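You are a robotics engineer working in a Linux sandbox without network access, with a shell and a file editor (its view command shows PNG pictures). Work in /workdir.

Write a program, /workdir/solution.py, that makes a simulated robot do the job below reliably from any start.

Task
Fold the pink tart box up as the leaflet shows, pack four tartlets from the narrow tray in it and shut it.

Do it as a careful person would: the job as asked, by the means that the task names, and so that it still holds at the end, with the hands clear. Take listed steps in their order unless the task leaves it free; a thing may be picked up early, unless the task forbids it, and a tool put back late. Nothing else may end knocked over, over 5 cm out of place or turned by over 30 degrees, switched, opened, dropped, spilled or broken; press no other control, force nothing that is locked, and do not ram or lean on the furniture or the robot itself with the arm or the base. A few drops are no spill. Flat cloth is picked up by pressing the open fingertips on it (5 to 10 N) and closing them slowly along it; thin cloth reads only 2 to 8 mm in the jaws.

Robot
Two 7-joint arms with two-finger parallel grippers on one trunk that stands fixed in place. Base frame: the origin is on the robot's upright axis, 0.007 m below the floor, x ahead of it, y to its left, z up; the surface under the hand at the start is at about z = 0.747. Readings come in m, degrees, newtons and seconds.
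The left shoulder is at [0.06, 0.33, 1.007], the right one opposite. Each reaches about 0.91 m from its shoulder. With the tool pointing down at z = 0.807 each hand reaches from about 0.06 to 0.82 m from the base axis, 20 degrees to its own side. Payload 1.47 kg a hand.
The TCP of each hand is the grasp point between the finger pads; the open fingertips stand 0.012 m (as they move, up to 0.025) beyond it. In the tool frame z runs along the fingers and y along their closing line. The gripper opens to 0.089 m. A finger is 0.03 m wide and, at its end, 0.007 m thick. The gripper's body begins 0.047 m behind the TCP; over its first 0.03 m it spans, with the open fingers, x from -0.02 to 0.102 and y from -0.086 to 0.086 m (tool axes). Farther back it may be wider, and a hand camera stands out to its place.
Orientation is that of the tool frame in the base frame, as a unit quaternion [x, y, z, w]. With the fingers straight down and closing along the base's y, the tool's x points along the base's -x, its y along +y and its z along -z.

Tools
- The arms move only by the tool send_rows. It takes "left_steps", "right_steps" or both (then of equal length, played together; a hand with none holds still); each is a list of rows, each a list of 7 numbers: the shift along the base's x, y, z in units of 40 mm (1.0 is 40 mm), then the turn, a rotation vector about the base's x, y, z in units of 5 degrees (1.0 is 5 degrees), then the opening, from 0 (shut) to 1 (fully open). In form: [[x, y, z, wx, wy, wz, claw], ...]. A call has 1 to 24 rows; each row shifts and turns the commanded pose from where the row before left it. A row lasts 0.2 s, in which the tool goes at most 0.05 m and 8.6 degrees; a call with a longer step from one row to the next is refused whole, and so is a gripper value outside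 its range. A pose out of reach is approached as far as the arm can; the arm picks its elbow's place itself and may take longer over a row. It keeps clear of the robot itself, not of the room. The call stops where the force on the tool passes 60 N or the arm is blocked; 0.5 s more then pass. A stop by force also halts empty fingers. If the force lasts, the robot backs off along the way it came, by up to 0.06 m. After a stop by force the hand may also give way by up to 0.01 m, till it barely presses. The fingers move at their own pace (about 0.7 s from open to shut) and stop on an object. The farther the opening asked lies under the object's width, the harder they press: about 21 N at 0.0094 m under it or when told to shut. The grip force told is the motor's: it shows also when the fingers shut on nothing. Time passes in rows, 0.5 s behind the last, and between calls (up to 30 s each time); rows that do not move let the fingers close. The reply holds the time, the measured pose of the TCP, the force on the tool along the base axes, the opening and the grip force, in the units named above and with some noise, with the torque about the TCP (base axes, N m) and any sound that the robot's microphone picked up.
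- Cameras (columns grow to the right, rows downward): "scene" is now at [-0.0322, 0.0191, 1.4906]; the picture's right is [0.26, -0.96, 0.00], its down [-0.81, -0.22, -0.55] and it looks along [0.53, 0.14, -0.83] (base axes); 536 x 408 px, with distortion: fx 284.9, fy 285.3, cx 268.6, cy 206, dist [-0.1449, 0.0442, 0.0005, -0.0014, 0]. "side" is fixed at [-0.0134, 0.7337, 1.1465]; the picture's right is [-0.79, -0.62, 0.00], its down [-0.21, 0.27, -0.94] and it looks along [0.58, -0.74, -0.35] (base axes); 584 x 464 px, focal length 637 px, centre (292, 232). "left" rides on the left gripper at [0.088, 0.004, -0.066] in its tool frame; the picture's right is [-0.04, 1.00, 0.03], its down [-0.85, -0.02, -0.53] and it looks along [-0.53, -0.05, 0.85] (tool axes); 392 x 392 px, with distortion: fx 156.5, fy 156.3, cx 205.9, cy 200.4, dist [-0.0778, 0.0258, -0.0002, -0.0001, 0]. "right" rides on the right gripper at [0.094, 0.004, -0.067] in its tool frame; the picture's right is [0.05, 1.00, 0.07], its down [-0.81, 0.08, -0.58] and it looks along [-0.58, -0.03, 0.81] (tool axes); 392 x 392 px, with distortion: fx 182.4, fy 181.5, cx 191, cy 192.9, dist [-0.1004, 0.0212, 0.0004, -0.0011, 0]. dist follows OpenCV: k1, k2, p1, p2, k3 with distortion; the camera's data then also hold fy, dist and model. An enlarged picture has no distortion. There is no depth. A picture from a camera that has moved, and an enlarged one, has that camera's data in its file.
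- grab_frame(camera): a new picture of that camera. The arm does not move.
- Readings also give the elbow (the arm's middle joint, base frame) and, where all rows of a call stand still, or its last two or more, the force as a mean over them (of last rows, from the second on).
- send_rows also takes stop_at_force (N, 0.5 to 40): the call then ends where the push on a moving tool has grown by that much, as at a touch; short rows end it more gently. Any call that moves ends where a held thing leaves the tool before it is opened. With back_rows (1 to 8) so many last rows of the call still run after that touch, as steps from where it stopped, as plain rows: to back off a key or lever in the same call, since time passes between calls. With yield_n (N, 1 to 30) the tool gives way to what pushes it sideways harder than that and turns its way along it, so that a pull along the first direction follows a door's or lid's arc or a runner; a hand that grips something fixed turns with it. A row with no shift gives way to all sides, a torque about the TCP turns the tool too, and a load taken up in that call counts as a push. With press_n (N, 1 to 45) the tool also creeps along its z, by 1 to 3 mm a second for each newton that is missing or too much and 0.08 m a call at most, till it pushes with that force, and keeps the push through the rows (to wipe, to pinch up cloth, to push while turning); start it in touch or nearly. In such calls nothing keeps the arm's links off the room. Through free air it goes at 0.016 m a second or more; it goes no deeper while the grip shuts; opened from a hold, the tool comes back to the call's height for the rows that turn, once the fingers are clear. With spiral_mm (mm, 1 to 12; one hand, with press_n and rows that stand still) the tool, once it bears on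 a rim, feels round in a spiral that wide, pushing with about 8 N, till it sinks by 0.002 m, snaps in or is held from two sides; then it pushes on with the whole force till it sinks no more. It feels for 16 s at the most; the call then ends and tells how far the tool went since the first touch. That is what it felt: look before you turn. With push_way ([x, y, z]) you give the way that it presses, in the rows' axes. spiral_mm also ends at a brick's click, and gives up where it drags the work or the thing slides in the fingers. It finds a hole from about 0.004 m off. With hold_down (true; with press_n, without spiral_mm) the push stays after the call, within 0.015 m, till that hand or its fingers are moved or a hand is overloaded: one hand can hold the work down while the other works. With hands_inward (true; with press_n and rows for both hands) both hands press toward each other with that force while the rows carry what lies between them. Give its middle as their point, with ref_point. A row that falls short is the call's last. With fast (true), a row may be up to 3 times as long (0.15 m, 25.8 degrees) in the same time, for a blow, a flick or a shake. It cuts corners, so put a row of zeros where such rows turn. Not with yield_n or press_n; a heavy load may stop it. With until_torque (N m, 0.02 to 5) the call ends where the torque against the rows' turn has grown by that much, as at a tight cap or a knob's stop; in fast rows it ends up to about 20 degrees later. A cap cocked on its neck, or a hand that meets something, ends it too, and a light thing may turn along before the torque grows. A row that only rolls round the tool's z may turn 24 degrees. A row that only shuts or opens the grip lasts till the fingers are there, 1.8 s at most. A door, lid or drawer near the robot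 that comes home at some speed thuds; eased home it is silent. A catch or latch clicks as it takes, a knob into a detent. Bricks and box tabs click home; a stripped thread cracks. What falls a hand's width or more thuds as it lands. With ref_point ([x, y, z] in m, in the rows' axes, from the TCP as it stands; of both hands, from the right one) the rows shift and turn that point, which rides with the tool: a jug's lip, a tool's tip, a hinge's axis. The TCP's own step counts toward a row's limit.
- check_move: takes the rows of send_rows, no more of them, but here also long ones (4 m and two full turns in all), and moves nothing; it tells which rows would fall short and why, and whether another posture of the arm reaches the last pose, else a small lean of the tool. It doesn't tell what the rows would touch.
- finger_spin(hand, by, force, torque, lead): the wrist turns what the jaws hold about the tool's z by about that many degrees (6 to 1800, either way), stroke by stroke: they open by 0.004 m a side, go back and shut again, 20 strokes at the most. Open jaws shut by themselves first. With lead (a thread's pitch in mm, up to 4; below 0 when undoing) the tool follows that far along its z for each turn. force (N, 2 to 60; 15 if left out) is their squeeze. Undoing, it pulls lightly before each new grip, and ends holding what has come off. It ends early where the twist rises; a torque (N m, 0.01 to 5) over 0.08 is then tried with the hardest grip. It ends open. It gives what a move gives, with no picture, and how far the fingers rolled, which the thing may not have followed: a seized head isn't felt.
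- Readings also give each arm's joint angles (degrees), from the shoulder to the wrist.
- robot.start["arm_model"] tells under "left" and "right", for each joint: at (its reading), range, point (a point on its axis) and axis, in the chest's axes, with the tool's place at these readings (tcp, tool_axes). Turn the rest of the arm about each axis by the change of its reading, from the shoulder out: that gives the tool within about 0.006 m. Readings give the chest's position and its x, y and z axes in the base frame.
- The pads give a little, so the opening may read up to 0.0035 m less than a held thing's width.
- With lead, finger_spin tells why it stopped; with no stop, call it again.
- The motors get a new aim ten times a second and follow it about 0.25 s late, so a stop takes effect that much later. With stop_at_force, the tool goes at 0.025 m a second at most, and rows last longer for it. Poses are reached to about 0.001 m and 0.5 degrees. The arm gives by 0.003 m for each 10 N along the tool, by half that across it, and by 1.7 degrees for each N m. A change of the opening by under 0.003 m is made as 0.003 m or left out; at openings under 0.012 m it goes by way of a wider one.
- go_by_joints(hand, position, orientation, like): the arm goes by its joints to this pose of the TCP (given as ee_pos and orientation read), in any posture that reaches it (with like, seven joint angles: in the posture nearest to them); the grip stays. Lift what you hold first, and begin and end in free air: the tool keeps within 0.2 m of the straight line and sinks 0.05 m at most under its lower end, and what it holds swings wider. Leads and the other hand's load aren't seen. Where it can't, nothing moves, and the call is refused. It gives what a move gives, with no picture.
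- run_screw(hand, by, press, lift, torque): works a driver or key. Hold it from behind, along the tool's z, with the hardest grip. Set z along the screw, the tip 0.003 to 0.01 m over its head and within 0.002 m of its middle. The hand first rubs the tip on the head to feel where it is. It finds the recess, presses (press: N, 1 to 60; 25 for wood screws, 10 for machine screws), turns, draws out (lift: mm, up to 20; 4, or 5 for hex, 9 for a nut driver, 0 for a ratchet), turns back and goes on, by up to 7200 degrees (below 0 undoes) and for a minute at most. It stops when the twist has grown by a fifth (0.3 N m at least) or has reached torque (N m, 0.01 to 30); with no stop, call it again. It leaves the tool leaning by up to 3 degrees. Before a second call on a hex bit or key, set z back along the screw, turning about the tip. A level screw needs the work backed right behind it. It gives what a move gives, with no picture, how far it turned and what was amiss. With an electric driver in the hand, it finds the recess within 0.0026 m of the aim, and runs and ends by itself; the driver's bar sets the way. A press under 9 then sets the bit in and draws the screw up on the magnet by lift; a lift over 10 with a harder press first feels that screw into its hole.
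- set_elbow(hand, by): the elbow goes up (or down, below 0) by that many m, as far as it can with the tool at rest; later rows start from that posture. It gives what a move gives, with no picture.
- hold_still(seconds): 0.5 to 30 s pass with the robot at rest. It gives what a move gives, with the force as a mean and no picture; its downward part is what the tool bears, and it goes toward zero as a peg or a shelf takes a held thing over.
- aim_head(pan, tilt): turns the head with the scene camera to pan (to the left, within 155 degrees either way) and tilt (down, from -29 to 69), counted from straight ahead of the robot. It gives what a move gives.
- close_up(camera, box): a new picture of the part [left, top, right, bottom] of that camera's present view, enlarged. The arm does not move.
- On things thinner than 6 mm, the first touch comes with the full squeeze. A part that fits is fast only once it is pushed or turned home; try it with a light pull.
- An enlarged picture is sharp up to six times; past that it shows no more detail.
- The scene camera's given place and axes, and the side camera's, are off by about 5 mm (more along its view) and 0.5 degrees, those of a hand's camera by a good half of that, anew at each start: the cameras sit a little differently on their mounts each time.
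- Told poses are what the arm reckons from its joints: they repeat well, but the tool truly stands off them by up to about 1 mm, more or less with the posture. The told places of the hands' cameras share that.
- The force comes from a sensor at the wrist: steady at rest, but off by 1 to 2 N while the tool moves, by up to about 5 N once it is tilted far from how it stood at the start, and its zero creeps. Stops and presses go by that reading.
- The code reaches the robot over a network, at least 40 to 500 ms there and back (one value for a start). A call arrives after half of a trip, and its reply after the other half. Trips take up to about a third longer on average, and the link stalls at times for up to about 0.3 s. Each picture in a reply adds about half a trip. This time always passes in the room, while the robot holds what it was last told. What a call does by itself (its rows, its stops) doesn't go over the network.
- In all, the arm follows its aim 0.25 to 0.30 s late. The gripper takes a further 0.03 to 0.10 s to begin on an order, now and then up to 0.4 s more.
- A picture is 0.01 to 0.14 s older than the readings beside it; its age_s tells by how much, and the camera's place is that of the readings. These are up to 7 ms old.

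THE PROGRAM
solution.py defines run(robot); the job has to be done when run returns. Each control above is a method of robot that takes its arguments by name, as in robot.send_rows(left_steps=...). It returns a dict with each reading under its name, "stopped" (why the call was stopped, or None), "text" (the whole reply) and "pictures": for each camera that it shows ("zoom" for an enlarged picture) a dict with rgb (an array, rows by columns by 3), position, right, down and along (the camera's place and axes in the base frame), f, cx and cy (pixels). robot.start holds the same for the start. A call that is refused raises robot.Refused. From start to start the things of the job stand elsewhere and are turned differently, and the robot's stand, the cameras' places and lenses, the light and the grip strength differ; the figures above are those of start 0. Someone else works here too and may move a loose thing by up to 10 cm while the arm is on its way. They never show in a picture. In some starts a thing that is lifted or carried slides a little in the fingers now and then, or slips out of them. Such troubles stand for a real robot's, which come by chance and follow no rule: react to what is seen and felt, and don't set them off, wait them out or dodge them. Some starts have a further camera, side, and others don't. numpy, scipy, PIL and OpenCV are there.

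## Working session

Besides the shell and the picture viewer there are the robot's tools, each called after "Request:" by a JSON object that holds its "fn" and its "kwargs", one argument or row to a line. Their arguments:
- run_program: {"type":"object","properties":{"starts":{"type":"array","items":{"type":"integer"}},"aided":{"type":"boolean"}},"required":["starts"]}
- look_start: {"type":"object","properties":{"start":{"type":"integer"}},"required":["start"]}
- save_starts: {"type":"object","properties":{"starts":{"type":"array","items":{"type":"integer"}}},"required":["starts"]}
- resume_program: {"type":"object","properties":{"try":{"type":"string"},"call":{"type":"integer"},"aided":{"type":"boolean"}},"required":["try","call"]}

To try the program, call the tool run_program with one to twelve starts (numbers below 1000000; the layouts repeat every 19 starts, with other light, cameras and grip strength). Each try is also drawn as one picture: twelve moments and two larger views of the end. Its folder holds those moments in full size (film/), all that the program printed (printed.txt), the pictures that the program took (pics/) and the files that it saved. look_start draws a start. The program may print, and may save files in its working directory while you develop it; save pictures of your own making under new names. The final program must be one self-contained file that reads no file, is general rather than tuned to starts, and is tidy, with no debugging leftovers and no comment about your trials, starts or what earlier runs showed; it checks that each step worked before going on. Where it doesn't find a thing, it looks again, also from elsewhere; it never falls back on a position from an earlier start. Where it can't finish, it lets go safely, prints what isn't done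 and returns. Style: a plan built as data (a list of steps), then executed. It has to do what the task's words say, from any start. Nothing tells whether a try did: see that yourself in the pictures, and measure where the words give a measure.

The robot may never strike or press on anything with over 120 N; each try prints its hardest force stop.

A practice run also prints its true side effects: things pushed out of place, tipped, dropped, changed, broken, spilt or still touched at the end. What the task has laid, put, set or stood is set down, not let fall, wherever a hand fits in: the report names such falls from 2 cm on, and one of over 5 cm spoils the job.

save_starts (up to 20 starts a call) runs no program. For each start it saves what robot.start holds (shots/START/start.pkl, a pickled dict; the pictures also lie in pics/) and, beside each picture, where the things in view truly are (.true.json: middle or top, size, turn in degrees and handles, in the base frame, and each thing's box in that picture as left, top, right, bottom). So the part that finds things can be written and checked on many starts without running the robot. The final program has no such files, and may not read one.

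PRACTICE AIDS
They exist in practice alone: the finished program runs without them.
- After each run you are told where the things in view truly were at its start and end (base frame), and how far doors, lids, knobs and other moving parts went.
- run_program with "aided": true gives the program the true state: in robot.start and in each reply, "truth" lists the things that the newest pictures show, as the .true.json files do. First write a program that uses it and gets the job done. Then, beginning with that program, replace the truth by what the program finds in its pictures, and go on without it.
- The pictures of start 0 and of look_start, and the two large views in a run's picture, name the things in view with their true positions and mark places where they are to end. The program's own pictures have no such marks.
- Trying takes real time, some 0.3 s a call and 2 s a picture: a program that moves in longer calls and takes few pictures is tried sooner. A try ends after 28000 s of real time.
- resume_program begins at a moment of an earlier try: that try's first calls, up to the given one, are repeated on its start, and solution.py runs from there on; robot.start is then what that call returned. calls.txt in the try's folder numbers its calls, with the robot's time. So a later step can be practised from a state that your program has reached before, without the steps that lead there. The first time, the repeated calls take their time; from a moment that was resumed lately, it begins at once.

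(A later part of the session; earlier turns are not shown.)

```bash
cd /workdir && cat src/e2_eyes.py src/f_strokes.py
```

```text
def fill_boards(points, table):
    """The leaflets' boards show corners only where they are printed: fill them in down to the table."""
    chance, filled = np.random.default_rng(0), [points]
    points = points[points[:, 2] > table + 35]
    while len(points) >= 15:
        a, b, c = points[chance.integers(len(points), size=(3, 400))]
        normals = unit(np.cross(b - a, c - a) + 1e-9)
        close = np.abs(normals @ points.T - (normals * a).sum(axis=1)[:, None]) < 8
        close &= np.abs(normals[:, 2:]) < 0.55
        on = close[close.sum(axis=1).argmax()]
        if on.sum() < 15:
            break
        board, points = points[on], points[~on]
        normal = np.linalg.svd(board - board.mean(axis=0))[2][2]
        board = board - np.outer((board - board.mean(axis=0)) @ normal, normal)
        level = unit(np.cross(UP, normal))
        slope = np.cross(normal, level)
        # Print comes in tall columns; stray points and small things do not.
        column = np.abs(np.subtract.outer(board @ level, board @ level)) < 15
        board = board[(column.sum(axis=1) > 2) & (column & (board[:, 2] > table + 70)).any(axis=1)]
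        for side, height in product((-14, 0, 14), np.arange(table, board[:, 2].max(initial=0) + 70, 35)):
            filled.append(board + side * level + np.outer(height - board[:, 2], slope / slope[2]))
    points = np.vstack(filled)
    return points[np.unique(np.round(points / 20), axis=0, return_index=True)[1]]


def find_tartlets(view, table):
    """The middles of the round yellow tops that are of a tartlet's size."""
    grid = table_map(table + 22, CELL / 2)
    pixels, seen = view.project(grid), view.sees(grid)
    yellow = sample(view.yellow, pixels, 0)
    mask = ((yellow > np.median(yellow[seen]) + 0.22) & seen).astype(np.uint8)
    mask = cv2.morphologyEx(mask, cv2.MORPH_CLOSE, np.ones((5, 5)))
    inner = cv2.distanceTransform(mask, cv2.DIST_L2, 5) * CELL / 2
    count, cores = cv2.connectedComponents((inner > 15).astype(np.uint8))
    found = []
    for core in (cores == label for label in range(1, count)):
        middle, radius = grid[core].mean(axis=0), inner[core].max()
        if 17 < radius < 29 and np.linalg.norm(grid[core] - middle, axis=1).max() < radius - 7:
            found.append(middle)
    return np.reshape(found, (-1, 3))


class Eyes:
    """Finds things with the head's and the hands' cameras, and learns how these sit on their mounts."""

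    CAMERAS = ("scene", "left", "right")

    def __init__(self, rig):
        self.rig = rig
        self.errors = np.zeros((3, 6))
        # The covariance of the table's height and the cameras' errors.
        self.doubt = np.diag(vec(10, 5, 5, 8, 0.5, 0.5, 0.5, *[3, 3, 4, 0.3, 0.3, 0.3] * 2) ** 2)
        self.wide = None

    def view(self, camera, box=None):
        robot, index = self.rig.robot, self.CAMERAS.index(camera)
        picture = (robot.close_up(camera=camera, box=box)["pictures"]["zoom"] if box
                   else robot.grab_frame(camera=camera)["pictures"][camera])
        return View(picture, index, np.vstack([hand.balls for hand in self.rig.hands])).correct(self.errors[index])

    def aim(self, pan, tilt=55.0):
        self.rig.call("aim_head", pan=float(pan), tilt=tilt)
        self.wide = self.view("scene")

    def close_up(self, points, margin):
        """The head camera's enlarged picture of these points."""
        pixels, spare = self.wide.project(points), margin * self.wide.scale(points).mean()
        corners = np.clip([pixels.min(axis=0) - spare, pixels.max(axis=0) + spare], 0, self.wide.size)
        return self.view("scene", corners.astype(int).ravel().tolist() if np.ptp(corners, axis=0).min() > 30 else None)

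    def find(self, box):
        """Look round with all cameras until one has the box in view, and turn the head that way."""
        for camera, pan in (("scene", 0), ("right", 0), ("left", 0), ("scene", -40), ("scene", 40)):
            self.aim(pan)
            found = search_box(self.view(camera), box, range(0, 360, 4))
            if found:
                self.aim(heading(found.middle) / 2)
                return found
        raise Unseen("the box is nowhere to be seen")

    def follow(self, box, unsure=(), learn=False):
        """The box as new pictures show it; only the unsure creases may have other angles."""
        views = [self.close_up(RIM.points(box), 70), self.view("left"), self.view("right")]
        spread = vec(50, 50, 0.01, 20, *[8 if panel in unsure else 0.01 for panel in CREASES])
        information = np.diag(np.pad(spread ** -2, (0, self.errors.size * learn)))
        kept = np.ix_(*[np.r_[2, len(spread):len(information)]] * 2)
        if learn:
            information[kept] = np.linalg.inv(self.doubt)
        guesses, elsewhere = [box], search_box(views[0], box, box.yaw + np.arange(-40, 41, 4))
        if elsewhere and box.distance(elsewhere) > 10:
            guesses.append(elsewhere)
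        fits = [fit_box(views, search_angles(views, guess, unsure), self.errors, information) for guess in guesses]
        box, errors, information, share = max(fits, key=lambda fit: fit[-1])
        record(self, views, guesses[0], box, unsure, share)  #DEV
        if share < 0.45:
            raise Unseen("the box does not look as it should")
        if learn:
            self.errors, self.doubt = errors, np.linalg.inv(information)[kept]
        return box

    def touched(self, box, height):
        """Take in the height at which a finger felt the base."""
        gain = self.doubt[0] / (self.doubt[0, 0] + 0.1)
        change = gain * (height - CARD / 2 - box.middle[2])
        self.errors += change[1:].reshape(self.errors.shape)
        self.doubt -= np.outer(gain, self.doubt[0])
        return box.changed(vec(0, 0, change[0], 0))

    def scan(self, box):
        """Points on whatever else stands on the table, from each hand's camera as it moves sideways."""
        points = []
        for hand in self.rig.hands:
            views = [self.view(hand.name)]
            for _ in range(3):
                hand.go([moved(hand.way, (0, 25 * hand.side, 0))])
                self.rig.call("hold_still", seconds=0.5)
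                views.append(self.view(hand.name))
            points += [triangulate(views[:3]), triangulate(views[1:])]
        points, table = np.vstack(points), box.middle[2]
        points = points[(apart(points, RIM.points(box)) > 12) & (points[:, 2] > table + 18)]
        repeated = (np.linalg.norm(points[:, None] - points, axis=2) < 18).sum(axis=1) > 1
        return fill_boards(points[repeated], table)

    def tartlets(self, hand=None):
        """The tartlets that a hand's camera shows, or else the head's."""
        if hand:
            return find_tartlets(self.view(hand.name), self.rig.table)
        area = np.array(list(product((250, 850), (-400, 450), [self.rig.table])))
        return find_tartlets(self.close_up(area, 0), self.rig.table)


# ---------------------------------------------------------------- strokes

ABOVE = 85.0    # fingertips at this height pass over the standing walls
RIM_HEIGHT = 8.5    # and at this one over the tray's rim
BEND = 2.2      # mm per row; card that is bent faster resists enough to shift the box
SET = 4.0       # seconds that a crease needs to take a fold


def finger(frame, at, attitude, width, spot=(0, 0), **more):
    """The waypoint that puts a spot (tool x, y) of the fingers' end at a place in the frame."""
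    return Way(frame @ shift(*at) @ attitude @ DOWN @ shift(-spot[0], -spot[1], -tip(width)), width, **more)


def arc(radius, angle, along=0.0):
    """A point on the outer face of a panel, in its crease's frame."""
    return vec(radius * cos(angle) + CARD / 2 * sin(angle), along, radius * sin(angle) - CARD / 2 * cos(angle))


def pin(box, lean, x, y, width=OPEN, yaw=0.0, force=36.0):
    """Press the base or the lid onto the table with spread fingers, leaning across their closing line."""
    def way(z, **more):
        return finger(box.frame(), (x, y, z), turn(z=yaw) @ turn(x=-lean), width, (PAD * np.sign(lean), 0), **more)

    push = Push(-force * UP, 1.5 + force / 12, 8, ease=True)
    return [way(ABOVE), way(2), way(CARD / 2 - 0.47 * force, push=push, load=force / 2, pause=True)]


def drag(box, by, lean):
    """Slide the box a little way under the fingertips."""
    above, touch, press = pin(box, lean, 0, 0, force=8)
    return [above, touch, press, Way(shift(*by) @ press.pose, OPEN, CREEP), moved(above, by)]


def let_go(way, width=40.0):
    """Open the jaws and draw the fingers back."""
    free = Way(way.pose, width)
    return [free, free, Way(way.pose @ shift(z=-65), width)]


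def tow(box, lean, panel, goal):
    """Pinch a standing side and slide the box by it to where the goal lies."""
    def way(part, height, width, **more):
        there = Box(box.middle + part * (goal.middle - box.middle), box.yaw + part * (goal.yaw - box.yaw))
        return finger(there.crease(panel), (0, 0, height), turn(x=lean), width, **more)

    ways = [way(0, ABOVE, 50), way(0, 30, 50), way(0, 30, 0, pace=CREEP)]
    ways += [way(part, 33, 0, pace=SLOW) for part in np.linspace(0, 1, 9)]
    ways.append(way(1, 30, 0, wait=0.5))
    return ways + let_go(ways[-1])


def pad_corner(frame, at, toward, width, yaw=9.0, tilt=7.0, **more):
    """The waypoint that leads with one corner of the outer finger's pad."""
    attitude = turn(x=-13 * toward) @ turn(z=yaw * toward) @ turn(y=tilt)
    return finger(frame, at, attitude, width, (PAD * toward, width / 2), **more)


def peel(box, panel, along, toward, force):
    """Break the crease of a flat panel: a pad bears on its edge and leads it up by friction.

    The finger first feels the height of the card. Each lift then leaves the edge a little
    higher, so that the pad gets a deeper hold for the next.
    """
    frame = box.laid_open().crease(panel)
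    shared = 12 * (PANELS[panel].parent == "wall top")      # what the crease next to it takes up

    def way(angle, out, up=0.0, pace=CREEP, **more):
        at = arc(length(panel) + out, angle, along) + up * UP
        return pad_corner(frame, at, toward, 57, 2, 5, pace=pace, **more)

    ways = [way(0, 6, ABOVE, FAST), way(0, -12, 10, FAST), way(0, -12, push=Push(-4 * UP, 0.8, 4)),
            way(0, -12, 5), way(0, 6, 5, SLOW)]
    for peak, wait, load in ((4.5, 0, 0), (20 + shared, SET / 2, 2.5), (45 + shared, SET / 2, 1.0)):
        ways += [way(0, 6, -1.6), way(0, 0, -1.6),
                 way(0, -7, -1.6, CREEP / 2, push=Push(-force * frame[:3, 0], 1.0, 25))]
        ways += [way(angle, -7, pace=CREEP / 2) for angle in np.linspace(0, peak, int(peak / 7) + 2)[1:]]
        ways += [way(peak, -7, wait=wait, load=load), way(peak, 3, pace=CREEP / 2),
                 way(0, 6, length(panel) * sin(peak))]
    return ways + [way(0, 6, ABOVE, FAST)]


def scoop(frame, reach, along, toward, begin, until):
    """Get a pad under the edge of a panel that stands a little off the table, and raise it."""
    def way(angle, out, up=0.0, pace=BEND):
        at = arc(reach, angle, along) + vec(out, 0, up - np.interp(angle, (35, 75), (9, 17)))
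        return pad_corner(frame, at, toward, np.interp(angle, (30, 70), (50, 22)), pace=pace)

    return [way(begin, 9, ABOVE, FAST), way(begin, 9, 0, FAST)] + [
        way(angle, np.interp(angle, (40, 70), (-3, 0))) for angle in np.linspace(begin, until, 9)]


def fold_up(box, panel, along, aside, toward, peak, wait):
    """Bend a peeled panel past the angle that it is to spring back to."""
    frame, reach, along = box.laid_open().crease(panel), length(panel), along + aside * toward

    def way(at, **more):
        return pad_corner(frame, at + (0, along, 0), toward, 22, **more)

    ways = scoop(frame, reach, along, toward, np.clip(box.angle[panel] - 20, 14, 60), 85)
    ways += [way(arc(reach - 15, angle), pace=BEND) for angle in np.linspace(95, peak, 6)]
    ways[-1] = ways[-1]._replace(wait=wait, load=1.0)
    ways += [way(arc(reach - 13, angle)) for angle in np.linspace(peak, 80, 4)[1:]]
    return ways + [way(vec(10, 0, ABOVE))]


def swing_ear(box, panel, peak, lean, yaw):
    """Sweep an ear round its crease with the shut fingers."""
    x, y = (1 if "near" in panel else -1), (1 if "back" in panel else -1)

    def way(angle, height=12, radius=45, **more):
        at = x * (HALF_X - radius * sin(angle)), y * (87.7 + radius * cos(angle)), height
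        return finger(box.frame(), at, turn(x=-y * lean) @ turn(z=yaw), 0, **more)

    last = peak - 21
    ways = [way(-55, ABOVE, 56), way(-55, 12, 56)] + [way(angle) for angle in np.linspace(-30, last, 10)]
    ways[-1] = ways[-1]._replace(wait=SET)
    ways += [way(last - back) for back in (20, 40, 60)]
    return ways + [way(last - 60, ABOVE)]


def raise_wall(box, wall, span, reach, toward, course):
    """Stand up the panel at the wall's far end, pinch it, and lift the wall by it.

    The course lists the wall's angle, the slope of the pinched panel and how long to stay so.
    """
    frame = box.crease(wall)

    def way(angle, slope, width=0.0, **more):
        at = vec(span * cos(angle), 0, span * sin(angle)) + arc(reach - 22, slope)
        return finger(frame, at, turn(y=90 - slope), width, (0, width / 2 + CARD / 2), **more)

    ways = scoop(frame @ shift(span), reach, PAD * toward, toward, 14, 80)
    ways += [way(0, 85, 22), way(0, 85, pace=CREEP / 2)]
    for before, (*after, wait) in zip([(0, 85)] + course, course):
        ways += [way(*state) for state in np.linspace(before[:2], after, 9)[1:]]
        ways[-1] = ways[-1]._replace(wait=wait)
    return ways + let_go(ways[-1])


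def roll_over(box):
    """One fingertip holds the front wall upright, the other leads the inner wall over the ears.

    That one never slides outward on the card, for it would curl up.
    """
    frame = box.crease("front wall") @ shift(y=-45)

    def nudge(x, z, lean, width, pace=CREEP):
        return finger(frame, (x, 0, z), turn(y=lean), width, (0, width / 2), pace=pace)

    def lead(slope, height):
        outer = arc(height, 88)
        x, _, z = arc(WALL + 4, 88) + arc(np.interp(slope, (143, 238), (42, 39)), slope) - outer
        return nudge(outer[0], outer[2], heading((-x, z)), np.hypot(x, z), BEND)

    ways = [nudge(70, ABOVE, 30, 0, FAST), nudge(70, 36, 30, 0, FAST), nudge(35, 39, 48, 24), nudge(8, 46, 50, 32)]
    ways += [lead(*state) for state in ((143, 46), (163, 43), (180, 40), (195, 36), (210, 30), (225, 25), (238, 21))]
    return ways + squeeze(frame)


def squeeze(frame):
    """Shut the jaws on the double wall and roll them, which lifts the tabs over the base.

    Shut jaws bring the tabs over their slots, but only eased ones let the other hand press them in.
    """
    def way(lean, apart, x, width=0.0, **more):
        pose = finger(frame, (x, 0, 17), turn(y=lean), apart, (0, apart / 2)).pose
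        return Way(pose, width, CREEP / 2, **more)

    ways = [way(-10, 30, 7.5, 30), way(-10, 25, 7.5), way(-7, 20, 5.5), way(-4, 14, 3.5), way(-1, 9, 1.5),
            way(2, 7, 0.8), way(0, 7, 0.8, 13), way(0, 6, 0.8, 6.3, pause=True)]
    ways += [way(0, 6, 0.8, width, wait=0.5, sound="click") for width in (0, 7, 0, 7, 0, 7.5, 0, 7)]
    return ways + [way(0, 6, 0.8, 14, wait=SET, sound="click", pause=True)] + let_go(ways[-1], 70)


def seat_tabs(box, lean, yaw):
    """Pin the base while the inner wall is led over, then press on the top of the double wall."""
    def way(y, z, **more):
        return finger(box.frame(), (64, y, z), turn(z=yaw) @ turn(x=-lean), 0, **more)

    top, push = 3 - HALF_Y, Push(-43 * UP, 3, 7, ease=True)
    ways = pin(box, lean, 0, 35)
    return ways + [ways[0], way(0, ABOVE), way(top, ABOVE), way(top, WALL + 6),
                   way(top, WALL - 14, pace=CREEP, push=push, sound="click", pause=True), way(top, ABOVE)]


def lead_lid(box, lean):
    """Lead the lid over from behind and press it down, with the second finger behind the back wall."""
    frame = box.crease("back wall")

    def lift(wall, slope, lean, radius=150.0, width=0.0, off=0.0):
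        at = arc(WALL, wall) + arc(radius, slope) + arc(off, slope - 90)
        return finger(frame, at, turn(y=lean), width, (0, -width / 2 - THICK), pace=SLOW)

    def lower(slope, off=0.0, pace=CREEP / 2, **more):
        behind = arc(36, 90) + vec(2 + off, 0, 0)
        x, _, z = arc(WALL, 90) + arc(68, slope) - behind
        width = np.hypot(x, z)
        return finger(frame, behind, turn(y=heading((-x, z))), width, (0, width / 2), pace=pace, **more)

    now = box.angle["back wall"], box.angle["back wall"] + box.angle["lid"]
    over = [moved(lift(*now, lean, 195, off=30), 40 * UP), lift(*now, lean, 195, off=30), lift(*now, lean, off=30)]
    # The finger goes down the lid while that is in line with the wall; later it would drag the wall back.
    bent = box.angle["lid"]
    over += [lift(*state) for state in np.linspace((*now, lean), (max(70, now[0]), max(88, 70 + bent), 40), 5)]
    over += [lift(88, max(98, 80 + bent), 46, 60), lift(90, max(115, 90 + bent), 48, 62, 20),
             lift(90, max(130, 90 + bent), 48, 64, 84), lower(140, 5, CREEP), lower(148, 2, CREEP),
             lower(157, 1, CREEP, pause=True)]
    free = lower(180, 7)
    return over + [lower(164), lower(171, pause=True),
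                   lower(178), lower(183.5, wait=SET), moved(free, 3 * UP), moved(free, 70 * UP)]


def tuck_flap(box):
    """Keep the box from sliding while the lid comes over, then bend the flap in behind the front wall."""
    def way(y, z, lean=12.0, **more):
        return finger(box.frame(), (0, y, z), turn(x=lean) @ turn(z=180), 0, (-PAD, 0), **more)

    return [way(-110, ABOVE, 40), way(-105, 40, 40), way(-91.5, 40, 40, pace=CREEP, pause=True),
            way(-130, 45, 40), way(-130, 72), way(-100, 71, pace=CREEP), way(-88, 64, pace=CREEP),
            way(-75, 61, pace=CREEP, pause=True), way(-95, 63, pace=CREEP), way(-170, 150)]


def carry(box, tartlet, slot, grip, lean):
    """The fingertips' way from over a tartlet to its slot in the box, kept low outside it.

    They reach as far down the tartlet as the tray's rim allows. The jaws close along
    the heading grip at first, and across the slot's diagonal in the box.
    """
    goal = place(box.frame(), slot)
    twist = (box.yaw + heading(slot) - grip) % 180 - 90

    def way(at, height, part, pace=SLOW * 2):
        frame = shift(*at[:2], box.middle[2] + RIM_HEIGHT) @ turn(z=grip + part * twist)
        return Way(finger(frame, (0, PAD - lean / 2.4, height), turn(x=-lean), 44, (PAD, 0)).pose, 70, pace)

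    before = goal + unit(tartlet - goal) * min(190, np.linalg.norm(tartlet - goal))
    return [way(tartlet, 87, 0), way(tartlet, 37, 0), way(tartlet, 0, 0, CREEP), way(tartlet, 28, 0, CREEP * 2),
            way(before, 62, 0.5), way(goal, 62, 1), way(goal, 8, 1), way(goal, -2.5, 1, CREEP / 2), way(goal, 87, 1)]
```

```bash
cd /workdir && cat src/g_job.py src/h_plan.py
```

```text
# ---------------------------------------------------------------- the job

SLOTS = 35.0 * np.array([(-1, 1, 0), (-1, -1, 0), (1, 1, 0), (1, -1, 0)])


def as_balls(points, radius):
    return np.column_stack([points, np.full(len(points), radius)])


class Stroke(namedtuple("Stroke", "job shape arguments flip")):
    """A motion of one hand that is laid out anew, each time, for where the box then is."""

    def __call__(self):
        ways = self.shape(self.job.box, *self.arguments)
        return flipped(ways) if self.flip else ways


def elbow_room(work, help_):
    """How near two arms come when they take turns, the helping one first."""
    helps, works = ([option.balls[part] for part in turns(option.ways)] for option in (help_, work))
    order = [balls for pair in zip(helps, works) for balls in pair]
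    return min(gap(moving, resting[-1]).min() for resting, moving in zip(order, order[1:]))


class Job:
    """Carries out the steps of the plan."""

    def __init__(self, robot):
        self.rig = Rig(robot)
        self.eyes = Eyes(self.rig)
        self.box = Box((450, 0, TABLE), 180)
        self.around = self.tray = self.tartlets = np.zeros((0, 3))
        self.nearest = 0.0      # so near to the robot the table is known to bear the box
        self.touched = ()       # the creases that the present step works on
        self.margin = 0.0       # the room that the hands must leave each other
        self.hold = None        # the stroke by which a hand holds the box
        self.way_out = []       # that hand's way back

    # ------------------------------------------------------------ seeing

    def look(self, unsure=(), learn=False):
        """Update the box from new pictures; tells how far it has moved."""
        before, self.box = self.box, self.eyes.follow(self.box, unsure, learn)
        self.rig.table = self.box.middle[2] - CARD / 2
        self.rig.wall = min(self.rig.wall, RIM.points(self.box)[:, 1].min() - 55)
        self.around = self.around[apart(self.around, self.tartlets) > 35]
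        self.rig.things = np.vstack([as_balls(self.around, 4), as_balls(self.tartlets - 15 * UP, 27)])
        self.assume({})
        return self.box.distance(before)

    def assume(self, angles):
        self.box = self.box.folded(angles)
        self.rig.card = as_balls(self.box.raised_points(), 0)

    def expect(self, angles):
        """Measure creases that should now stand at about these angles."""
        self.assume(angles)
        return self.look(tuple(angles))

    def confirm(self):
        """Look once more before touching: the box may have been moved while the arms were on their way."""
        sagging = ("back wall", "lid") if self.box.angle["back wall"] + self.box.angle["lid"] > 15 else ()
        try:
            if self.look(sagging) > 20:
                raise Moved("the box has been moved")
        except Unseen:
            # The arms may hide a box that one of them holds.
            if not self.rig.holder:
                raise

    # ------------------------------------------------------------ handling

    def strokes(self, shape, *choices, flips=(False, True)):
        """The strokes of this shape for all choices of its arguments."""
        return [Stroke(self, shape, arguments, flip) for arguments in product(*choices) for flip in flips]

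    def pins(self, hand, *spots):
        """The strokes that pin the box at one of the spots and keep clear of its walls."""
        strokes = [stroke for spot in spots
                   for stroke in self.strokes(pin, -hand.side * vec(20, 30, 10, 40), *zip(spot))]
        return [stroke for stroke in strokes if gap(hand_at(stroke()[-2])[:-2], self.rig.card) > 0]

    def release(self):
        hand = self.rig.holder
        if hand:
            self.rig.park(self.rig.other(hand))
            self.rig.holder = self.hold = None
            hand.go(self.way_out)

    def bring(self, hand, strokes):
        """Bring one hand to the start of one of the strokes, with the other out of the way."""
        self.release()
        options = self.rig.options(hand, strokes)
        self.rig.park(self.rig.other(hand), options[:3])
        stroke = self.rig.reach(hand, options)
        if not stroke:
            raise NoWay(f"the {hand.name} hand finds no free way")
        self.confirm()
        return stroke

    def alone(self, hand, strokes):
        hand.perform(self.bring(hand, strokes)())

    def take_hold(self, hand, option):
        """Do the first turn of a helping stroke, if the hand can get there."""
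        self.release()
        self.rig.park(self.rig.other(hand), [option])
        if not self.rig.reach(hand, [option]):
            return False
        self.confirm()
        ways = option.stroke()[turns(option.ways)[0]]
        self.rig.holder, self.hold, self.way_out = hand, option.stroke, ways[-2::-1]
        hand.perform(ways)
        return True

    def pairs(self, choices):
        """The ways for one hand to hold the box that leave the other room for its work, best first."""
        def cost(pair):
            _, works, help_ = pair
            return help_.cost + min(work.cost + crowding(elbow_room(work, help_) - self.margin) for work in works)

        pairs = []
        for hand, strokes, helps in choices:
            works = self.rig.options(hand, strokes)[:24]
            if works:
                pairs += product([hand], [works], self.rig.options(self.rig.other(hand), helps)[:40])
        paired(pairs)  #DEV
        return cheapest(pairs, cost)

    def bring_both(self, choices):
        """Let one hand hold the box and bring the other to its work; gives that hand and its stroke."""
        rig = self.rig
        for hand, strokes, helps in choices:
            held = rig.holder is rig.other(hand) and self.hold in helps
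            stroke = held and rig.reach(hand, rig.options(hand, strokes))
            if stroke:
                return hand, stroke
        for hand, works, help_ in self.pairs(choices)[:6]:
            stroke = self.take_hold(rig.other(hand), help_) and rig.reach(hand, works)
            if stroke:
                return hand, stroke
        raise NoWay("the hands do not both fit at the box")

    def together(self, *choices):
        """One hand works and the other helps, by turns; a choice is (hand, its strokes, helping strokes)."""
        try:
            hand, stroke = self.bring_both(choices)
        except NoWay:
            self.move_box(goal for goal in self.free_places()
                          if self.box.distance(goal) > 15 and self.fits(goal, choices))
            hand, stroke = self.bring_both(choices)
        self.confirm()
        works, helps = ([ways[part] for part in turns(ways)] for ways in (stroke(), self.hold()))
        hand.perform(works[0])
        for help_, work in zip(helps[1:], works[1:]):
            self.rig.holder = self.hold = None
            self.rig.other(hand).perform(help_)
            hand.perform(work)

    def retreat(self):
        """Let go and lift both hands off the work: the freer one first, the one that holds it last."""
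        def way_out(hand):
            return let_go(Way(hand.pose, 0), max(30, hand.width + 8))

        rig = self.rig
        for hand in sorted(rig.hands, key=lambda hand: -gap(hand_at(way_out(hand)[-1]), rig.other(hand).balls)):
            hand.laden = False
            if hand is not rig.holder and hand.pose[2, 3] < rig.table + ABOVE + 10:
                hand.go(way_out(hand))
        self.release()

    def recover(self):
        """Stand back after a mishap and find out how things are."""
        self.retreat()
        try:
            self.look(self.touched)
        except Unseen:
            for hand in self.rig.hands:
                self.rig.park(hand)
            self.box = self.eyes.find(self.box)
            self.look(self.touched)

    # ------------------------------------------------------------ the steps

    def survey(self):
        """Find the box and all else on the table, and calibrate the cameras on the flat blank."""
        rig = self.rig

        def hover(asides, *attitudes):
            for hand in rig.hands:
                spots = [shift(380, aside * hand.side, rig.table + 250) for aside in asides]
                strokes = [stay(0, *[spot @ attitude @ DOWN for spot in spots]) for attitude in attitudes]
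                if not rig.reach(hand, rig.options(hand, strokes)):
                    raise NoWay(f"the {hand.name} hand cannot look over the table")

        self.box = self.eyes.find(self.box)
        self.look(learn=True)
        hover((140, 215), turn(y=-20) @ turn(z=90))
        self.look(learn=True)
        self.around = self.eyes.scan(self.box)
        self.look(learn=True)
        hover([200], turn(), turn(z=180))
        self.look(learn=True)
        self.alone(rig.right, self.strokes(pin, *zip((15, 0, 0, OPEN, 0, 6))))
        self.box = self.eyes.touched(self.box, place(rig.right.pose, (0, 0, tip(OPEN)))[2] - PAD * sin(15))
        rig.right.go([moved(rig.right.way, 120 * UP)])
        self.look(learn=True)
        self.nearest = min(RIM.points(self.box)[:, 0].min() + 130, 505)
        return self.find_tray()

    def find_tray(self):
        """Of all that is round and yellow, the tartlets are the four that lie together."""
        self.rig.park(self.rig.left)
        seen = self.eyes.tartlets()
        if len(seen) < 4:
            self.rig.park(self.rig.right)
            return False
        self.tray = self.tartlets = seen[np.argsort(apart(seen, np.median(seen, axis=0)[None]))[:4]]
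        self.look()
        return True

    def free_places(self, apron=0.0):
        """Places that the box can be slid to; first those with room all round and in easy reach.

        The apron is the further room that is wanted before the front wall.
        """
        tray = [np.linspace(a, a + 1.08 * (b - a), 8) for a, b in product(self.tray, repeat=2)]
        low = np.vstack([as_balls(self.around[self.around[:, 2] < self.rig.table + 50], 0),
                         as_balls(np.reshape(tray, (-1, 3)), 52)])
        low[:, 2] = 0

        def room(box):
            points = np.vstack([RIM.points(box)[::3], place(box.frame(), (0, -HALF_Y - apron, 0))])
            return gap(as_balls(points * (1, 1, 0), 0), low)

        def cost(box):
            (x, y, _), askew = box.middle, (box.yaw - 2) % 360 - 180
            return (3 * max(0, 45 - room(box)) + 2 * max(0, self.nearest - x) + 0.5 * abs(x - 485)
                    + 0.4 * abs(y + 30) + 3 * abs(askew) + 0.05 * box.distance(here))

        here, given = self.box, []
        turned = (182 - here.yaw + 180) % 360 - 180
        moves = [vec(x, y, 0, turned + yaw) for x, y, yaw
                 in product(range(-120, 181, 15), range(-100, 281, 20), (-16, -8, -4, 0, 4, 8, 16))]
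        least = min(8, room(here) - 2)
        for move in sorted(moves, key=lambda move: cost(here.changed(move))):
            goal = here.changed(move)
            if (len(given) < 40 and all(goal.distance(other) > 22 for other in given)
                    and all(room(here.changed(part * move)) > least for part in np.linspace(0.1, 1, 7))):
                given.append(goal)
                yield goal

    def fits(self, goal, choices):
        """Whether the hands would have room for their work if the box lay at the goal."""
        here, self.box = self.box, goal
        pairs = self.pairs(choices)
        self.box = here
        return bool(pairs)

    def move_box(self, goals):
        """Tow the box to the first of the goals that a hand can take it to; tells whether it is there."""
        sides = [side for side in ("near side", "far side") if self.box.angle[side] > 60]
        for goal in goals:
            if self.box.distance(goal) <= 15:
                return True
            strokes = self.strokes(tow, (0, -20, 20, 40), sides, [goal])
            for hand in self.rig.hands[::-1]:
                if self.rig.options(hand, strokes):
                    self.alone(hand, strokes)
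                    self.box = goal
                    return self.look() < 25
        return False

    def make_room(self, apron=0.0):
        return self.move_box(self.free_places(apron))

    def peel(self, panel, *choices):
        """Lift a flat panel off the table; a choice is (hand, place along the edge, leans, pins)."""
        for force in (8, 9, 10):
            if self.box.angle[panel] >= 8:
                return
            if force == 9 and "near" in panel:
                # The panel may hang over the table's edge.
                self.alone(self.rig.right, self.strokes(drag, [(22, 0, 0)], (-10, -20, 10)))
                self.look()
            try:
                self.together(*[(hand, self.strokes(peel, [panel], [along], leans, [force]), pins)
                                for hand, along, leans, pins in choices])
                self.expect({panel: 22})
            except Slipped as slip:
                print(f"peel the {panel}: {slip}")
                self.recover()
        if self.box.angle[panel] < 8:
            raise Trouble(f"the {panel} stays flat")

    def fold(self, panel, peak, wait, aside, *choices):
        """Peel a panel in line with the pinning hand, then bend it over a little aside from that."""
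        self.peel(panel, *choices)
        self.together(*[(hand, self.strokes(fold_up, [panel], [along], [aside], leans, [peak], [wait]), pins)
                        for hand, along, leans, pins in choices])

    def stands(self, panel, angle, least):
        """Whether a panel has taken its fold. Its angle is then better known than pictures could tell."""
        self.expect({panel: angle})
        if self.box.angle[panel] > least:
            self.assume({panel: angle})
        return self.box.angle[panel] > least

    def side(self, panel):
        out = 1 if "near" in panel else -1
        self.fold(panel, 157, 1.5 * SET, 40, *[
            (hand, 0, [-out * hand.side], self.pins(self.rig.other(hand), (-56 * out, 0, OPEN, 90 * out * hand.side)))
            for hand in self.rig.hands])
        self.assume({ear: self.box.angle[ear] or -12 for ear in PANELS if PANELS[ear].parent == panel})
        return self.stands(panel, 85, 50)

    def ear(self, panel):
        left, right = self.rig.hands
        sweeps = self.strokes(swing_ear, [panel], [150], (0, 14, 26), (0, 90, 45, -45))
        if "back" in panel:
            self.together((right, sweeps, self.pins(left, (0, -60))), (left, sweeps, self.pins(right, (0, 290))))
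        else:
            self.together((left, sweeps, self.pins(right, (0, 35))))
        return self.stands(panel, 85, 45)

    def front_wall(self):
        hand, pins = self.rig.left, self.pins(self.rig.right, (0, 35))
        course = [(88, 100, SET), (8, 118, SET), (42, 102, 0)]
        self.peel("inner wall", (hand, 0, (1, -1), pins))
        self.together((hand, self.strokes(raise_wall, ["front wall"], [WALL], [56.5], (1, -1), [course]), pins))
        self.expect({"front wall": 45, "wall top": 25, "inner wall": 25})
        return self.box.angle["front wall"] > 20

    def inner_wall(self):
        if "click" not in self.rig.heard:
            self.together((self.rig.left, self.strokes(roll_over), self.strokes(seat_tabs, (20, 28), (-25, -45))))
        if "click" not in self.rig.heard:
            raise Trouble("the tabs did not click")
        self.assume({"front wall": 90, "wall top": 88, "inner wall": 92, "near side": 89, "far side": 89,
                     "near front ear": 90, "far front ear": 90})
        self.look()
        return True

    def lift_lid(self, course):
        self.together((self.rig.right, self.strokes(raise_wall, ["back wall"], [WALL + LID], [48], (-1, 1), [course]),
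                       self.pins(self.rig.left, (0, -30))))

    def back_wall(self):
        """Crease the back wall, and lay the lid down again so that the table backs it for the wings."""
        self.peel("flap", (self.rig.right, 0, (-1, 1), self.pins(self.rig.left, (0, -30))))
        self.lift_lid([(92, 100, 0.5), (0, 75, SET / 2)])
        self.expect({"back wall": 0, "flap": 38})
        return self.box.angle["flap"] > 20

    def wing(self, panel):
        out = 1 if "near" in panel else -1
        self.assume({"back wall": 0})
        self.fold(panel, 165, SET / 2, 26, *[
            (hand, along * out, [-out * hand.side],
             self.pins(self.rig.other(hand), *[(-x * out, y, 56) for x in (34, 22, 12)]))
            for hand, along, y in zip(self.rig.hands, (100, 88), (271, 205))])
        return self.stands(panel, 92, 55)

    def flap(self):
        self.lift_lid([(0, 116, SET), (92, 118, SET), (35, 100, 0)])
        self.expect({"back wall": 31, "lid": 0, "flap": 63})
        return self.box.angle["back wall"] > 15 and self.box.angle["flap"] > 48

    def blocked(self):
        """For each tartlet, which of the slots in the box it blocks."""
        return np.linalg.norm(self.tartlets[:, None, :2] - place(self.box.frame(), SLOTS)[:, :2], axis=2) < 58

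    def grips(self, tartlet, slot):
        """The strokes that take the tartlet with room for the fingers, the roomiest first."""
        others = self.tartlets[apart(self.tartlets, tartlet[None]) > 1]
        things = np.vstack([as_balls(self.around, 0), as_balls(others, 27), self.rig.card])

        def room(stroke):
            return gap(hand_at(stroke()[2])[-4:], things)

        strokes = self.strokes(carry, [tartlet], [slot], range(0, 180, 20), (0, 12, 24))
        return sorted((s for s in strokes if room(s) > 0), key=lambda s: crowding(room(s)) + s.arguments[-1] / 12)

    def sight(self, hand, spot):
        """The tartlet that the hand's camera shows at this spot."""
        seen = self.eyes.tartlets(hand)
        log("tartlet", spot[:2], apart(spot[None], seen))  #DEV
        if apart(spot[None], seen)[0] > 12:
            raise Moved("the tartlet is not where it should be")
        return seen[np.argmin(apart(seen, spot[None]))]

    def pack(self, count):
        hand = self.rig.left
        self.release()
        self.rig.park(self.rig.right)
        self.rig.park(hand)
        seen = self.eyes.tartlets()
        self.tartlets = seen[apart(seen, np.vstack(np.linspace(self.tray, self.box.middle, 5))) < 140]
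        self.look()
        blocked = self.blocked()
        packed = blocked.sum(axis=1) == 1
        if packed.sum() >= count:
            return True
        if packed.all():
            raise Trouble("no further tartlet is to be seen")
        tartlet = self.tartlets[np.argmax(~packed * (self.tartlets[:, 0] + 1000 * blocked.any(axis=1)))]
        slot = SLOTS[np.argmin(blocked[packed].any(axis=0))]
        stroke = self.bring(hand, self.grips(tartlet, slot))
        for stage in (1, 2):
            tartlet = self.sight(hand, tartlet)
            ways = stroke._replace(arguments=(tartlet, *stroke.arguments[1:]))()
            hand.go([ways[stage]])
        width = hand.grip_gently()
        hand.laden = True
        hand.go([way._replace(width=width) for way in ways[3:-2]])
        hand.laden = False
        hand.go([ways[-2]._replace(width=width)])
        log("held", width, hand.width, hand.reading("finger_force"))  #DEV
        hand.go([way._replace(width=60) for way in (ways[-2], *ways[-2:])])
        self.sight(hand, place(self.box.frame(), slot))
        return packed.sum() + 1 >= count

    def shut(self):
        self.together((self.rig.right, self.strokes(lead_lid, (25, 12)), self.strokes(tuck_flap, flips=[False])))
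        self.assume({"near back ear": 90, "far back ear": 90})
        self.expect({"back wall": 89, "lid": 91, "flap": 88})
        wall, lid, flap = (self.box.angle[panel] for panel in BACK)
        return wall > 83 and wall + lid > 176 and flap > 70




# ---------------------------------------------------------------- the plan

# What a step is for, what does it, with which arguments, and which creases it changes.
Step = namedtuple("Step", "name act arguments creases", defaults=((), ()))

EARS = ("near back ear", "far back ear", "near front ear", "far front ear")
FRONT = ("front wall", "wall top", "inner wall")
BACK = ("back wall", "lid", "flap")

PLAN = [
    Step("find the blank and the tartlets", Job.survey),
    Step("raise the near side", Job.side, ["near side"], ["near side"]),
    Step("make room round the blank", Job.make_room),
    Step("raise the far side", Job.side, ["far side"], ["far side"]),
    *[Step(f"turn in the {ear}", Job.ear, [ear], [ear]) for ear in EARS],
    Step("raise the front wall", Job.front_wall, creases=FRONT),
    Step("lock the inner wall over the ears", Job.inner_wall, creases=FRONT),
    Step("make room round the lid", Job.make_room),
    Step("raise the back wall and the lid", Job.back_wall, creases=BACK),
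    *[Step(f"fold the {wing}", Job.wing, [wing], [wing]) for wing in ("near wing", "far wing")],
    Step("fold the flap and stand the lid up", Job.flap, creases=BACK),
    Step("make room before the box", Job.make_room, [55]),
    *[Step(f"pack tartlet {count}", Job.pack, [count]) for count in (1, 2, 3, 4)],
    Step("shut the lid", Job.shut, creases=BACK),
]

# For each try at a step, the room that the hands must leave each other.
MARGINS = (7, 7, 0, 12, 0, 7)


def do_step(job, step):
    """Do a step until its own check says that it has worked."""
    job.touched, upset = step.creases, False
    for margin in MARGINS:
        job.margin = margin
        try:
            if upset:
                job.recover()
            if step.act(job, *step.arguments):
                return True
            upset = False
            print(f"{step.name}: not yet as it should be")
        except (Trouble, job.rig.robot.Refused) as trouble:
            upset = True
            print(f"{step.name}: {trouble}")
    return False


def run(robot):
    job, remaining = Job(robot), list(PLAN)
    while remaining and do_step(job, remaining[0]):
        remaining.pop(0)
    try:
        job.retreat()
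        for hand in job.rig.hands:
            job.rig.park(hand)
    except (Trouble, robot.Refused) as trouble:
        print(f"stand clear: {trouble}")
    print("Not done: " + "; ".join(step.name for step in remaining) if remaining else "The box is packed and shut.")
```

```bash
cd /workdir && cat build.py && cat all.sh sum.sh cl.sh && cat dev/tr.py && cat dev/x_grip.py && ls dev
```

```text
"""build.py first last [run[:start]] [extra files]  -> solution.py for dev"""
import sys,glob,base64,pickle,os
first,last=int(sys.argv[1]),int(sys.argv[2])
rest=sys.argv[3:]
res=None
if first>0:
    res=[]
    for e in rest.pop(0).split(','):
        if ':' in e: r,e=e.split(':')
        d=glob.glob(f'runs/{int(r):03d}_*start{e}')[0]; b=open(f'{d}/s{first-1:02d}.pkl','rb').read(); res.append(base64.b64encode(__import__('zlib').compress(b)).decode())
        print('resume',d[5:],pickle.loads(b)['n'])
src=''.join(open(f).read() for f in sorted(glob.glob('src/*.py')))
src+=open('dev/glue.py').read()
for f in rest: src+=open(f).read()
src+=f'\nFIRST,LAST,RESUME={first},{last},{res!r}\n'+os.environ.get('X','')+'\n'
open('solution.py','w').write(src)
compile(src,'solution.py','exec')
N=${1:-$(ls -d runs/* | tail -1 | cut -c6-8)}
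for r in $(ls -dv runs/${N}_start${S:-*}); do echo "#### $r"; grep -vE "${G:-^pairs|^grip|STOP.*left the tool}" $r/log.txt | sed -E 's/  +/ /g; s/\[ /[/g; s/ \]/]/g; s/(^==.*\] [0-9.]+) .*/\1/' | cut -c1-${W:-170} | tail -${T:-80}; done
N=${1:-$(ls -d runs/* | tail -1 | cut -c6-8)}
for r in $(ls -dv runs/${N}_start*); do echo "#### ${r#runs/}: $(grep -o '== .*' $r/log.txt | tail -1 | sed -E 's/  +/ /g' | cut -c1-100)"; grep -oE '(TROUBLE|REFUSED|Error).*' $r/log.txt | cut -c1-150 | uniq -c | cut -c6-; done
sed -E 's/  +/ /g; s/\[ /[/g; s/\.[0-9]//g; s/\.( |\])/\1/g; s/ \]/]/g; s/-0\b/0/g; s/send_rows/sr/' runs/$1/calls_log.txt | awk -v a=$2 -v b=$3 '$1>=a && $1<=b'
import pickle,glob,sys
last=None
for f in sorted(glob.glob(f'/workdir/runs/{sys.argv[1]}/look*.pkl')):
    d=pickle.load(open(f,'rb')); v=[round(d['true'][2][k]) for k in sys.argv[3].split(',')]
    if d['step']>=int(sys.argv[2]) and v!=last: print(f"{int(f[-8:-4])}/{d['step']}:",*v,end='; '); last=v
print()
def extra(job):
    import json
    rig=job.rig; hand=rig.left; R=rig.robot
    rig.park(rig.right); out=[]; rng=np.random.default_rng(1)
    S=[0]; call=rig.call
    def counted(c,**k):
        r=call(c,**k); S[0]+=bool(r['stopped']); return r
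    rig.call=counted
    for k,tartlet in enumerate(job.tartlets[np.argsort(job.tartlets[:,0])]):
      for lean in (0,24) if k<2 else (0,12):
        rig.park(hand)
        try:
            stroke=job.bring(hand,[s for s in job.grips(job.tartlets[np.argmin(apart(job.tartlets,tartlet[None]))],SLOTS[k]) if s.arguments[-1]==lean])
            out=[]
            for rep in range(5):
                for stage in (1,2):
                    tartlet=job.sight(hand,tartlet)
                    ways=stroke._replace(arguments=(tartlet,*stroke.arguments[1:]))(); hand.go([ways[stage]])
                S[0]=0; w=hand.grip_gently(); s1=S[0]; w1=hand.width; fz=(hand.force-hand.tare)[2]
                up=ways[3]._replace(width=w)
                hand.go([up,moved(up,(0,-60,20))._replace(pace=30),up._replace(pace=30)]); f=hand.grip_force()
                tr=min((t for t in R.grab_frame(camera='left')['truth'] if t['name']=='tartlet'),key=lambda t:np.hypot(*(1000*np.array(t['centre'][:2])-tartlet[:2])))
                out.append(f"{w:.0f}:{w1:.1f}{'S'*s1}/{f:.1f}{'S'*(S[0]-s1)} z{fz:.1f} up{1000*tr['foot_top_z'][0]-rig.table:.0f}"+(f"t{tr['tilt']}" if tr['tilt']>4 else ''))
                hand.go([ways[2]._replace(width=w)]); hand.go([ways[2]]*2+[ways[0]])
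            log('RES',k,lean,tr['size'][0],' | '.join(out))
        except Trouble as e: log('RES',k,lean,e,out); job.retreat(); continue
clean_v1.py
e1.py
e2.py
e3.py
e4.py
g1.py
g2.py
glue.py
k1.py
k2.py
l1.py
l2.py
lay.py
lib0.py
m1.py
off.py
ortho.npy
p1.py
rescan.py
sp.py
t.py
tr.py
truth_eyes.py
v1.py
v2.py
v3.py
vl.py
x.py
x_close.py
x_grip.py
```

```bash
cd /workdir && cat dev/glue.py && X="TRACE=[9,10,11]" python3 build.py 0 11
```

```text
import builtins, pickle, base64, time, traceback
from PIL import Image
np.set_printoptions(precision=1, suppress=True, linewidth=200)
def log(*a):
    with open('log.txt', 'a') as f: builtins.print(*a, file=f)
def true_name(n):
    n = n[14:].replace('right', 'near').replace('left', 'far').replace('lid wing', 'wing').replace('lid flap', 'flap')
    return n or 'base'
def true_box(things, box):
    ts = {true_name(t['name']): t for t in things if t['name'].startswith('pink tart box') and true_name(t['name']) in PANELS}
    for n, t in ts.items():
        if 'now' in t: box.angle[n] = t['now']
    if 'base' in ts:
        box.middle, box.yaw = 1000 * np.array(ts['base']['centre']), ts['base']['yaw'] % 360
        box.tilt = ts['base']['tilt']
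    z = Box((0, 0, 0), 0); z.angle = box.angle
    a = np.array([place(z.frame(n), (PANELS[n].outline.max(0) + PANELS[n].outline.min(0)) / 2) for n in ts if 'wing' not in n and n not in ('lid', 'flap')])
    b = np.array([ts[n]['centre'] for n in ts if 'wing' not in n and n not in ('lid', 'flap')]) * 1000
    if len(a) > 3:
        ca, cb = [(p - p.mean(0))[:, :2] @ [1, 1j] for p in (a, b)]
        box.yaw = np.degrees(np.angle(np.vdot(ca, cb))) % 360
        box.middle = (b - place(turn(z=box.yaw), a)).mean(0)
    return box
def short(box):
    return f"{box.middle.round(1)} {box.yaw:.1f} " + ' '.join(''.join(w[0] for w in k.split()) + f'={v:.0f}' for k, v in box.angle.items() if abs(v) > 0.5)
class Spy:
    def __init__(s, r, n): s.r = r; s.n = n; s.start = r.start; s.Refused = r.Refused; s.t = 0; s.peak = 0; s.seen = []
    def __getattr__(s, k):
        def f(**kw):
            s.n += 1
            try: r = getattr(s.r, k)(**kw)
            except s.r.Refused as e:
                log('  REFUSED', k, e); raise
            t0, s.t = s.t, r.get('t', s.t)
            if k in ('close_up', 'grab_frame'): s.seen = s.seen[-2:] + [r.get('truth', [])]
            for m in re.findall(r'[^\n]{0,50}(?:click|thud|sound|crack|snap|short|reach)[^\n]{0,60}', r.get('text', '')): log('  !', s.n, m)
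            if r.get('stopped'): log('\n  STOP', r['stopped'])
            if 'left_ft_force' in r:
                with open('calls_log.txt', 'a') as fl:
                    builtins.print(s.n, k, len(kw.get('left_steps', kw.get('right_steps', []))), 'L' if 'left_steps' in kw or kw.get('hand') == 'left' else 'R', f'{s.t - t0:.1f}', *[x for h in ('left', 'right') for x in ((1000 * np.array(r[h + '_ee_pos'])).round(1), np.array(r[h + '_ft_force']), round(1000 * r[h + '_gripper_width'], 1))], '/'.join(f'{true_box(r.get("truth", []), JOB[0].box.folded({})).angle[k]:.0f}' for k in JOB[0].touched) if JOB else '', file=fl)
            return r
        return f
def snap(job, name, cam='side', at=(0, 60, 40), rad=260):
    if cam not in START_CAM:
        Image.fromarray(job.eyes.close_up(place(job.box.frame(), [at]), rad).rgb).save(name + '.png'); return dict(truth=job.rig.robot.seen[-1])
    c = START_CAM[cam]; p = place(job.box.frame(), at) / 1000 - c['position']; z = p @ c['along']
    u, v, k = c['cx'] + c['f'] * (p @ c['right']) / z, c['cy'] + c['f'] * (p @ c['down']) / z, rad / 1000 / z * c['f']; H, W = c['shape']
    r = job.rig.robot.close_up(camera=cam, box=[int(max(0, u - k)), int(max(0, v - k * H / W)), int(min(W, u + k)), int(min(H, v + k * H / W))])
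    Image.fromarray(r['pictures']['zoom']['rgb']).save(name + '.png')
    return r
TRACE, TRACING, SHOTS = [], [], []
_go, _perform = Hand.go, Hand.perform
def traced_go(self, ways):
    if not (TRACING and getattr(self, 'busy', 0)): return _go(self, ways)
    job = TRACING[0]
    for w in ways:
        _go(self, [w]); b = true_box(self.rig.reply['truth'], job.box.folded({})); fr = job.box.frame()
        log('  ', self.rig.robot.n, self.name[0], place(np.linalg.inv(fr) @ self.pose, (0, 0, tip(self.width))).round(), f'w{self.width:.0f}', (fr[:3, :3].T @ (self.force - self.tare)).round(1), short(b))
        if SHOTS: snap(job, f'a{self.rig.robot.n:04d}', *SHOTS)
def traced_perform(self, ways):
    self.busy = len(ways) > 3
    try: return _perform(self, ways)
    finally: self.busy = 0
Hand.go, Hand.perform = traced_go, traced_perform
def hsnap(job, name, hand, at, rad):
    c = job.rig.robot.grab_frame(camera=hand)['pictures'][hand]; p = place(job.box.frame(), at) / 1000 - c['position']; z = p @ c['along']
    x, y = (p @ c['right']) / z, (p @ c['down']) / z; q = 1 + c['dist'][0] * (x * x + y * y)
    u, v, k = c['cx'] + c['f'] * x * q, c['cy'] + c['f'] * y * q, rad / 1000 / z * c['f']; H, W = c['rgb'].shape[:2]
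    r = job.rig.robot.close_up(camera=hand, box=[int(max(0, u - k)), int(max(0, v - k)), int(min(W, u + k)), int(min(H, v + k))])
    Image.fromarray(r['pictures']['zoom']['rgb']).save(name + '.png')
def say(job, h, tag=''):
    b = true_box(job.rig.reply['truth'], job.box.folded({})); fr = job.box.frame()
    log(tag, job.rig.robot.n, place(np.linalg.inv(fr) @ h.pose, (0, 0, tip(h.width))).round(1), f'w{h.width:.1f} g{h.reading("finger_force"):.0f}', (fr[:3, :3].T @ (h.force - h.tare)).round(1), short(b))
def like(h, w): return w if w.pose[:3, 0] @ h.way.pose[:3, 0] > 0 else flipped([w])[0]
STEP, TRUE = [0], [None]
def thin(v): return {k: x for k, x in v.__dict__.items() if k not in ('pink', 'yellow', 'vote', 'glare')}
def thick(d):
    v = View(dict(rgb=d['rgb'], position=(0, 0, 0), right=(1, 0, 0), down=(0, 1, 0), along=(0, 0, 1), f=1, cx=0, cy=0), 0, None); v.__dict__.update(d); return v
def record(eyes, views, guess, box, unsure, share):
    spy = eyes.rig.robot; things = sum(spy.seen, []); tb = true_box(things, box.folded({})) if things else box
    pk = lambda b: (b.middle.copy(), b.yaw, dict(b.angle))
    pickle.dump(dict(views=[thin(v) for v in views], guess=pk(guess), box=pk(box), true=pk(tb), unsure=unsure, step=STEP[0], things=things, errors=eyes.errors), open(f'look{spy.n:04d}.pkl', 'wb'))
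    e = np.r_[box.middle - tb.middle, (box.yaw - tb.yaw + 180) % 360 - 180]
    off = ' '.join(''.join(w[0] for w in k.split()) + f'={v:.0f}/{tb.angle[k]:.0f}' for k, v in box.angle.items() if (abs(v - tb.angle[k]) > 7 and 'ear' not in k and k not in FRONT) or k in unsure)
    if unsure or (STEP[0] and np.abs(e).max() > 2.5) or share < 0.62: log(f'  look {spy.n} {share:.2f}', e, off)
    if CHEAT: box.angle.update({k: tb.angle[k] for k in unsure})
CHEAT = False
def loaded(h, way):
    job = JOB[0]; b = true_box(h.rig.reply.get('truth', []), job.box.folded({})); f = h.force - h.tare
    with open('log.txt', 'a') as fl: fl.write(f"({np.hypot(*f[:2]):.1f},{f[2]:.1f})" + '/'.join(f'{b.angle[k]:.1f}' for k in job.touched) + ' ')
JOB = []
def named(o): return o.stroke.shape.__name__ + '(' + ','.join(f'{a:.0f}' for a in o.stroke.arguments if np.isscalar(a) and not isinstance(a, str)) + ')' + 'f' * o.stroke.flip
def paired(pairs):
    P = [(w.cost + p.cost + crowding(elbow_room(w, p)), h, w, p) for h, ws, p in pairs for w in ws[:8]]
    if P: c, h, w, p = min(P, key=lambda q: q[0]); log(f'\npairs {c:.1f}', h.name, named(w), named(p), p.joints.round(), w.joints.round(), 'gap', elbow_room(w, p).round())
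def print(*a): log('TROUBLE', *a)
def state(job):
    rig = job.rig
    return dict(box=(job.box.middle, job.box.yaw, job.box.angle), job={k: v for k, v in job.__dict__.items() if k not in ('rig', 'eyes', 'box', 'hold', 'way_out')},
                held=rig.holder and (rig.holder.name, job.hold and (job.hold.shape.__name__, *job.hold[2:]), [tuple(w[:3]) for w in job.way_out]), eyes={k: v for k, v in job.eyes.__dict__.items() if k not in ('rig', 'wide')}, wide=thin(job.eyes.wide),
                rig={k: rig.__dict__[k] for k in ('table', 'things', 'card', 'wall')}, ways=[tuple(h.way[:2]) for h in (rig.left, rig.right)], model=MODEL, cam=START_CAM, reply={k: v for k, v in rig.reply.items() if k not in ('pictures', 'truth')}, n=rig.robot.n)
def run(robot):
    global MODEL, START_CAM
    st = RESUME and min((pickle.loads(__import__('zlib').decompress(base64.b64decode(r))) for r in RESUME), key=lambda s: sum(np.abs(np.array(s['reply'][k]) - robot.start[k]).sum() for k in ('left_ee_pos', 'right_ee_pos')))
    MODEL = st['model'] if st else robot.start['arm_model']; robot.start['arm_model'] = MODEL
    START_CAM = st['cam'] if st else {k: {**{a: b for a, b in c.items() if a != 'rgb'}, 'shape': c['rgb'].shape[:2]} for k, c in robot.start['pictures'].items()}
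    spy = Spy(robot, st['n'] if st else 0)
    if st:
        spy.start = spy.hold_still(seconds=0.5); spy.start['arm_model'] = MODEL
    job = Job(spy); rig = job.rig; JOB.append(job)
    if st:
        job.box = Box(*st['box'][:2]); job.box.angle = st['box'][2]; job.__dict__.update(st['job']); job.eyes.__dict__.update(st['eyes']); rig.__dict__.update(st['rig']); job.eyes.wide = thick(st['wide'])
        if 'tray' not in st['job']: job.tray = job.tartlets = job.tartlets[:4]
        rig.left.way, rig.right.way = [Way(*w) for w in st['ways']]
        if st['held']: H = st['held']; rig.holder, job.hold, job.way_out = getattr(rig, H[0]), H[1] and H[1][0] in globals() and Stroke(job, globals()[H[1][0]], *H[1][1:]), [Way(*w) for w in H[2]]
    t0 = time.time()
    try:
        for i, step in list(enumerate(PLAN))[FIRST:LAST + 1]:
            TRACING[:] = [job] if i in TRACE else []
            STEP[0] = i; name = step.name; ok = do_step(job, step); TRACING.clear()
            snap(job, f'a{i:02d}')
            log(f'== {i} {name} {ok} t={spy.t:.0f} real={time.time() - t0:.0f} call={spy.n}', short(job.box))
            pickle.dump(state(job), open(f's{i:02d}.pkl', 'wb'))
            if not ok: break
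        if 'extra' in globals(): extra(job)
    except Exception as e:
        log("" if isinstance(e, Trouble) else traceback.format_exc()[-700:]); snap(job, 'a99')
```

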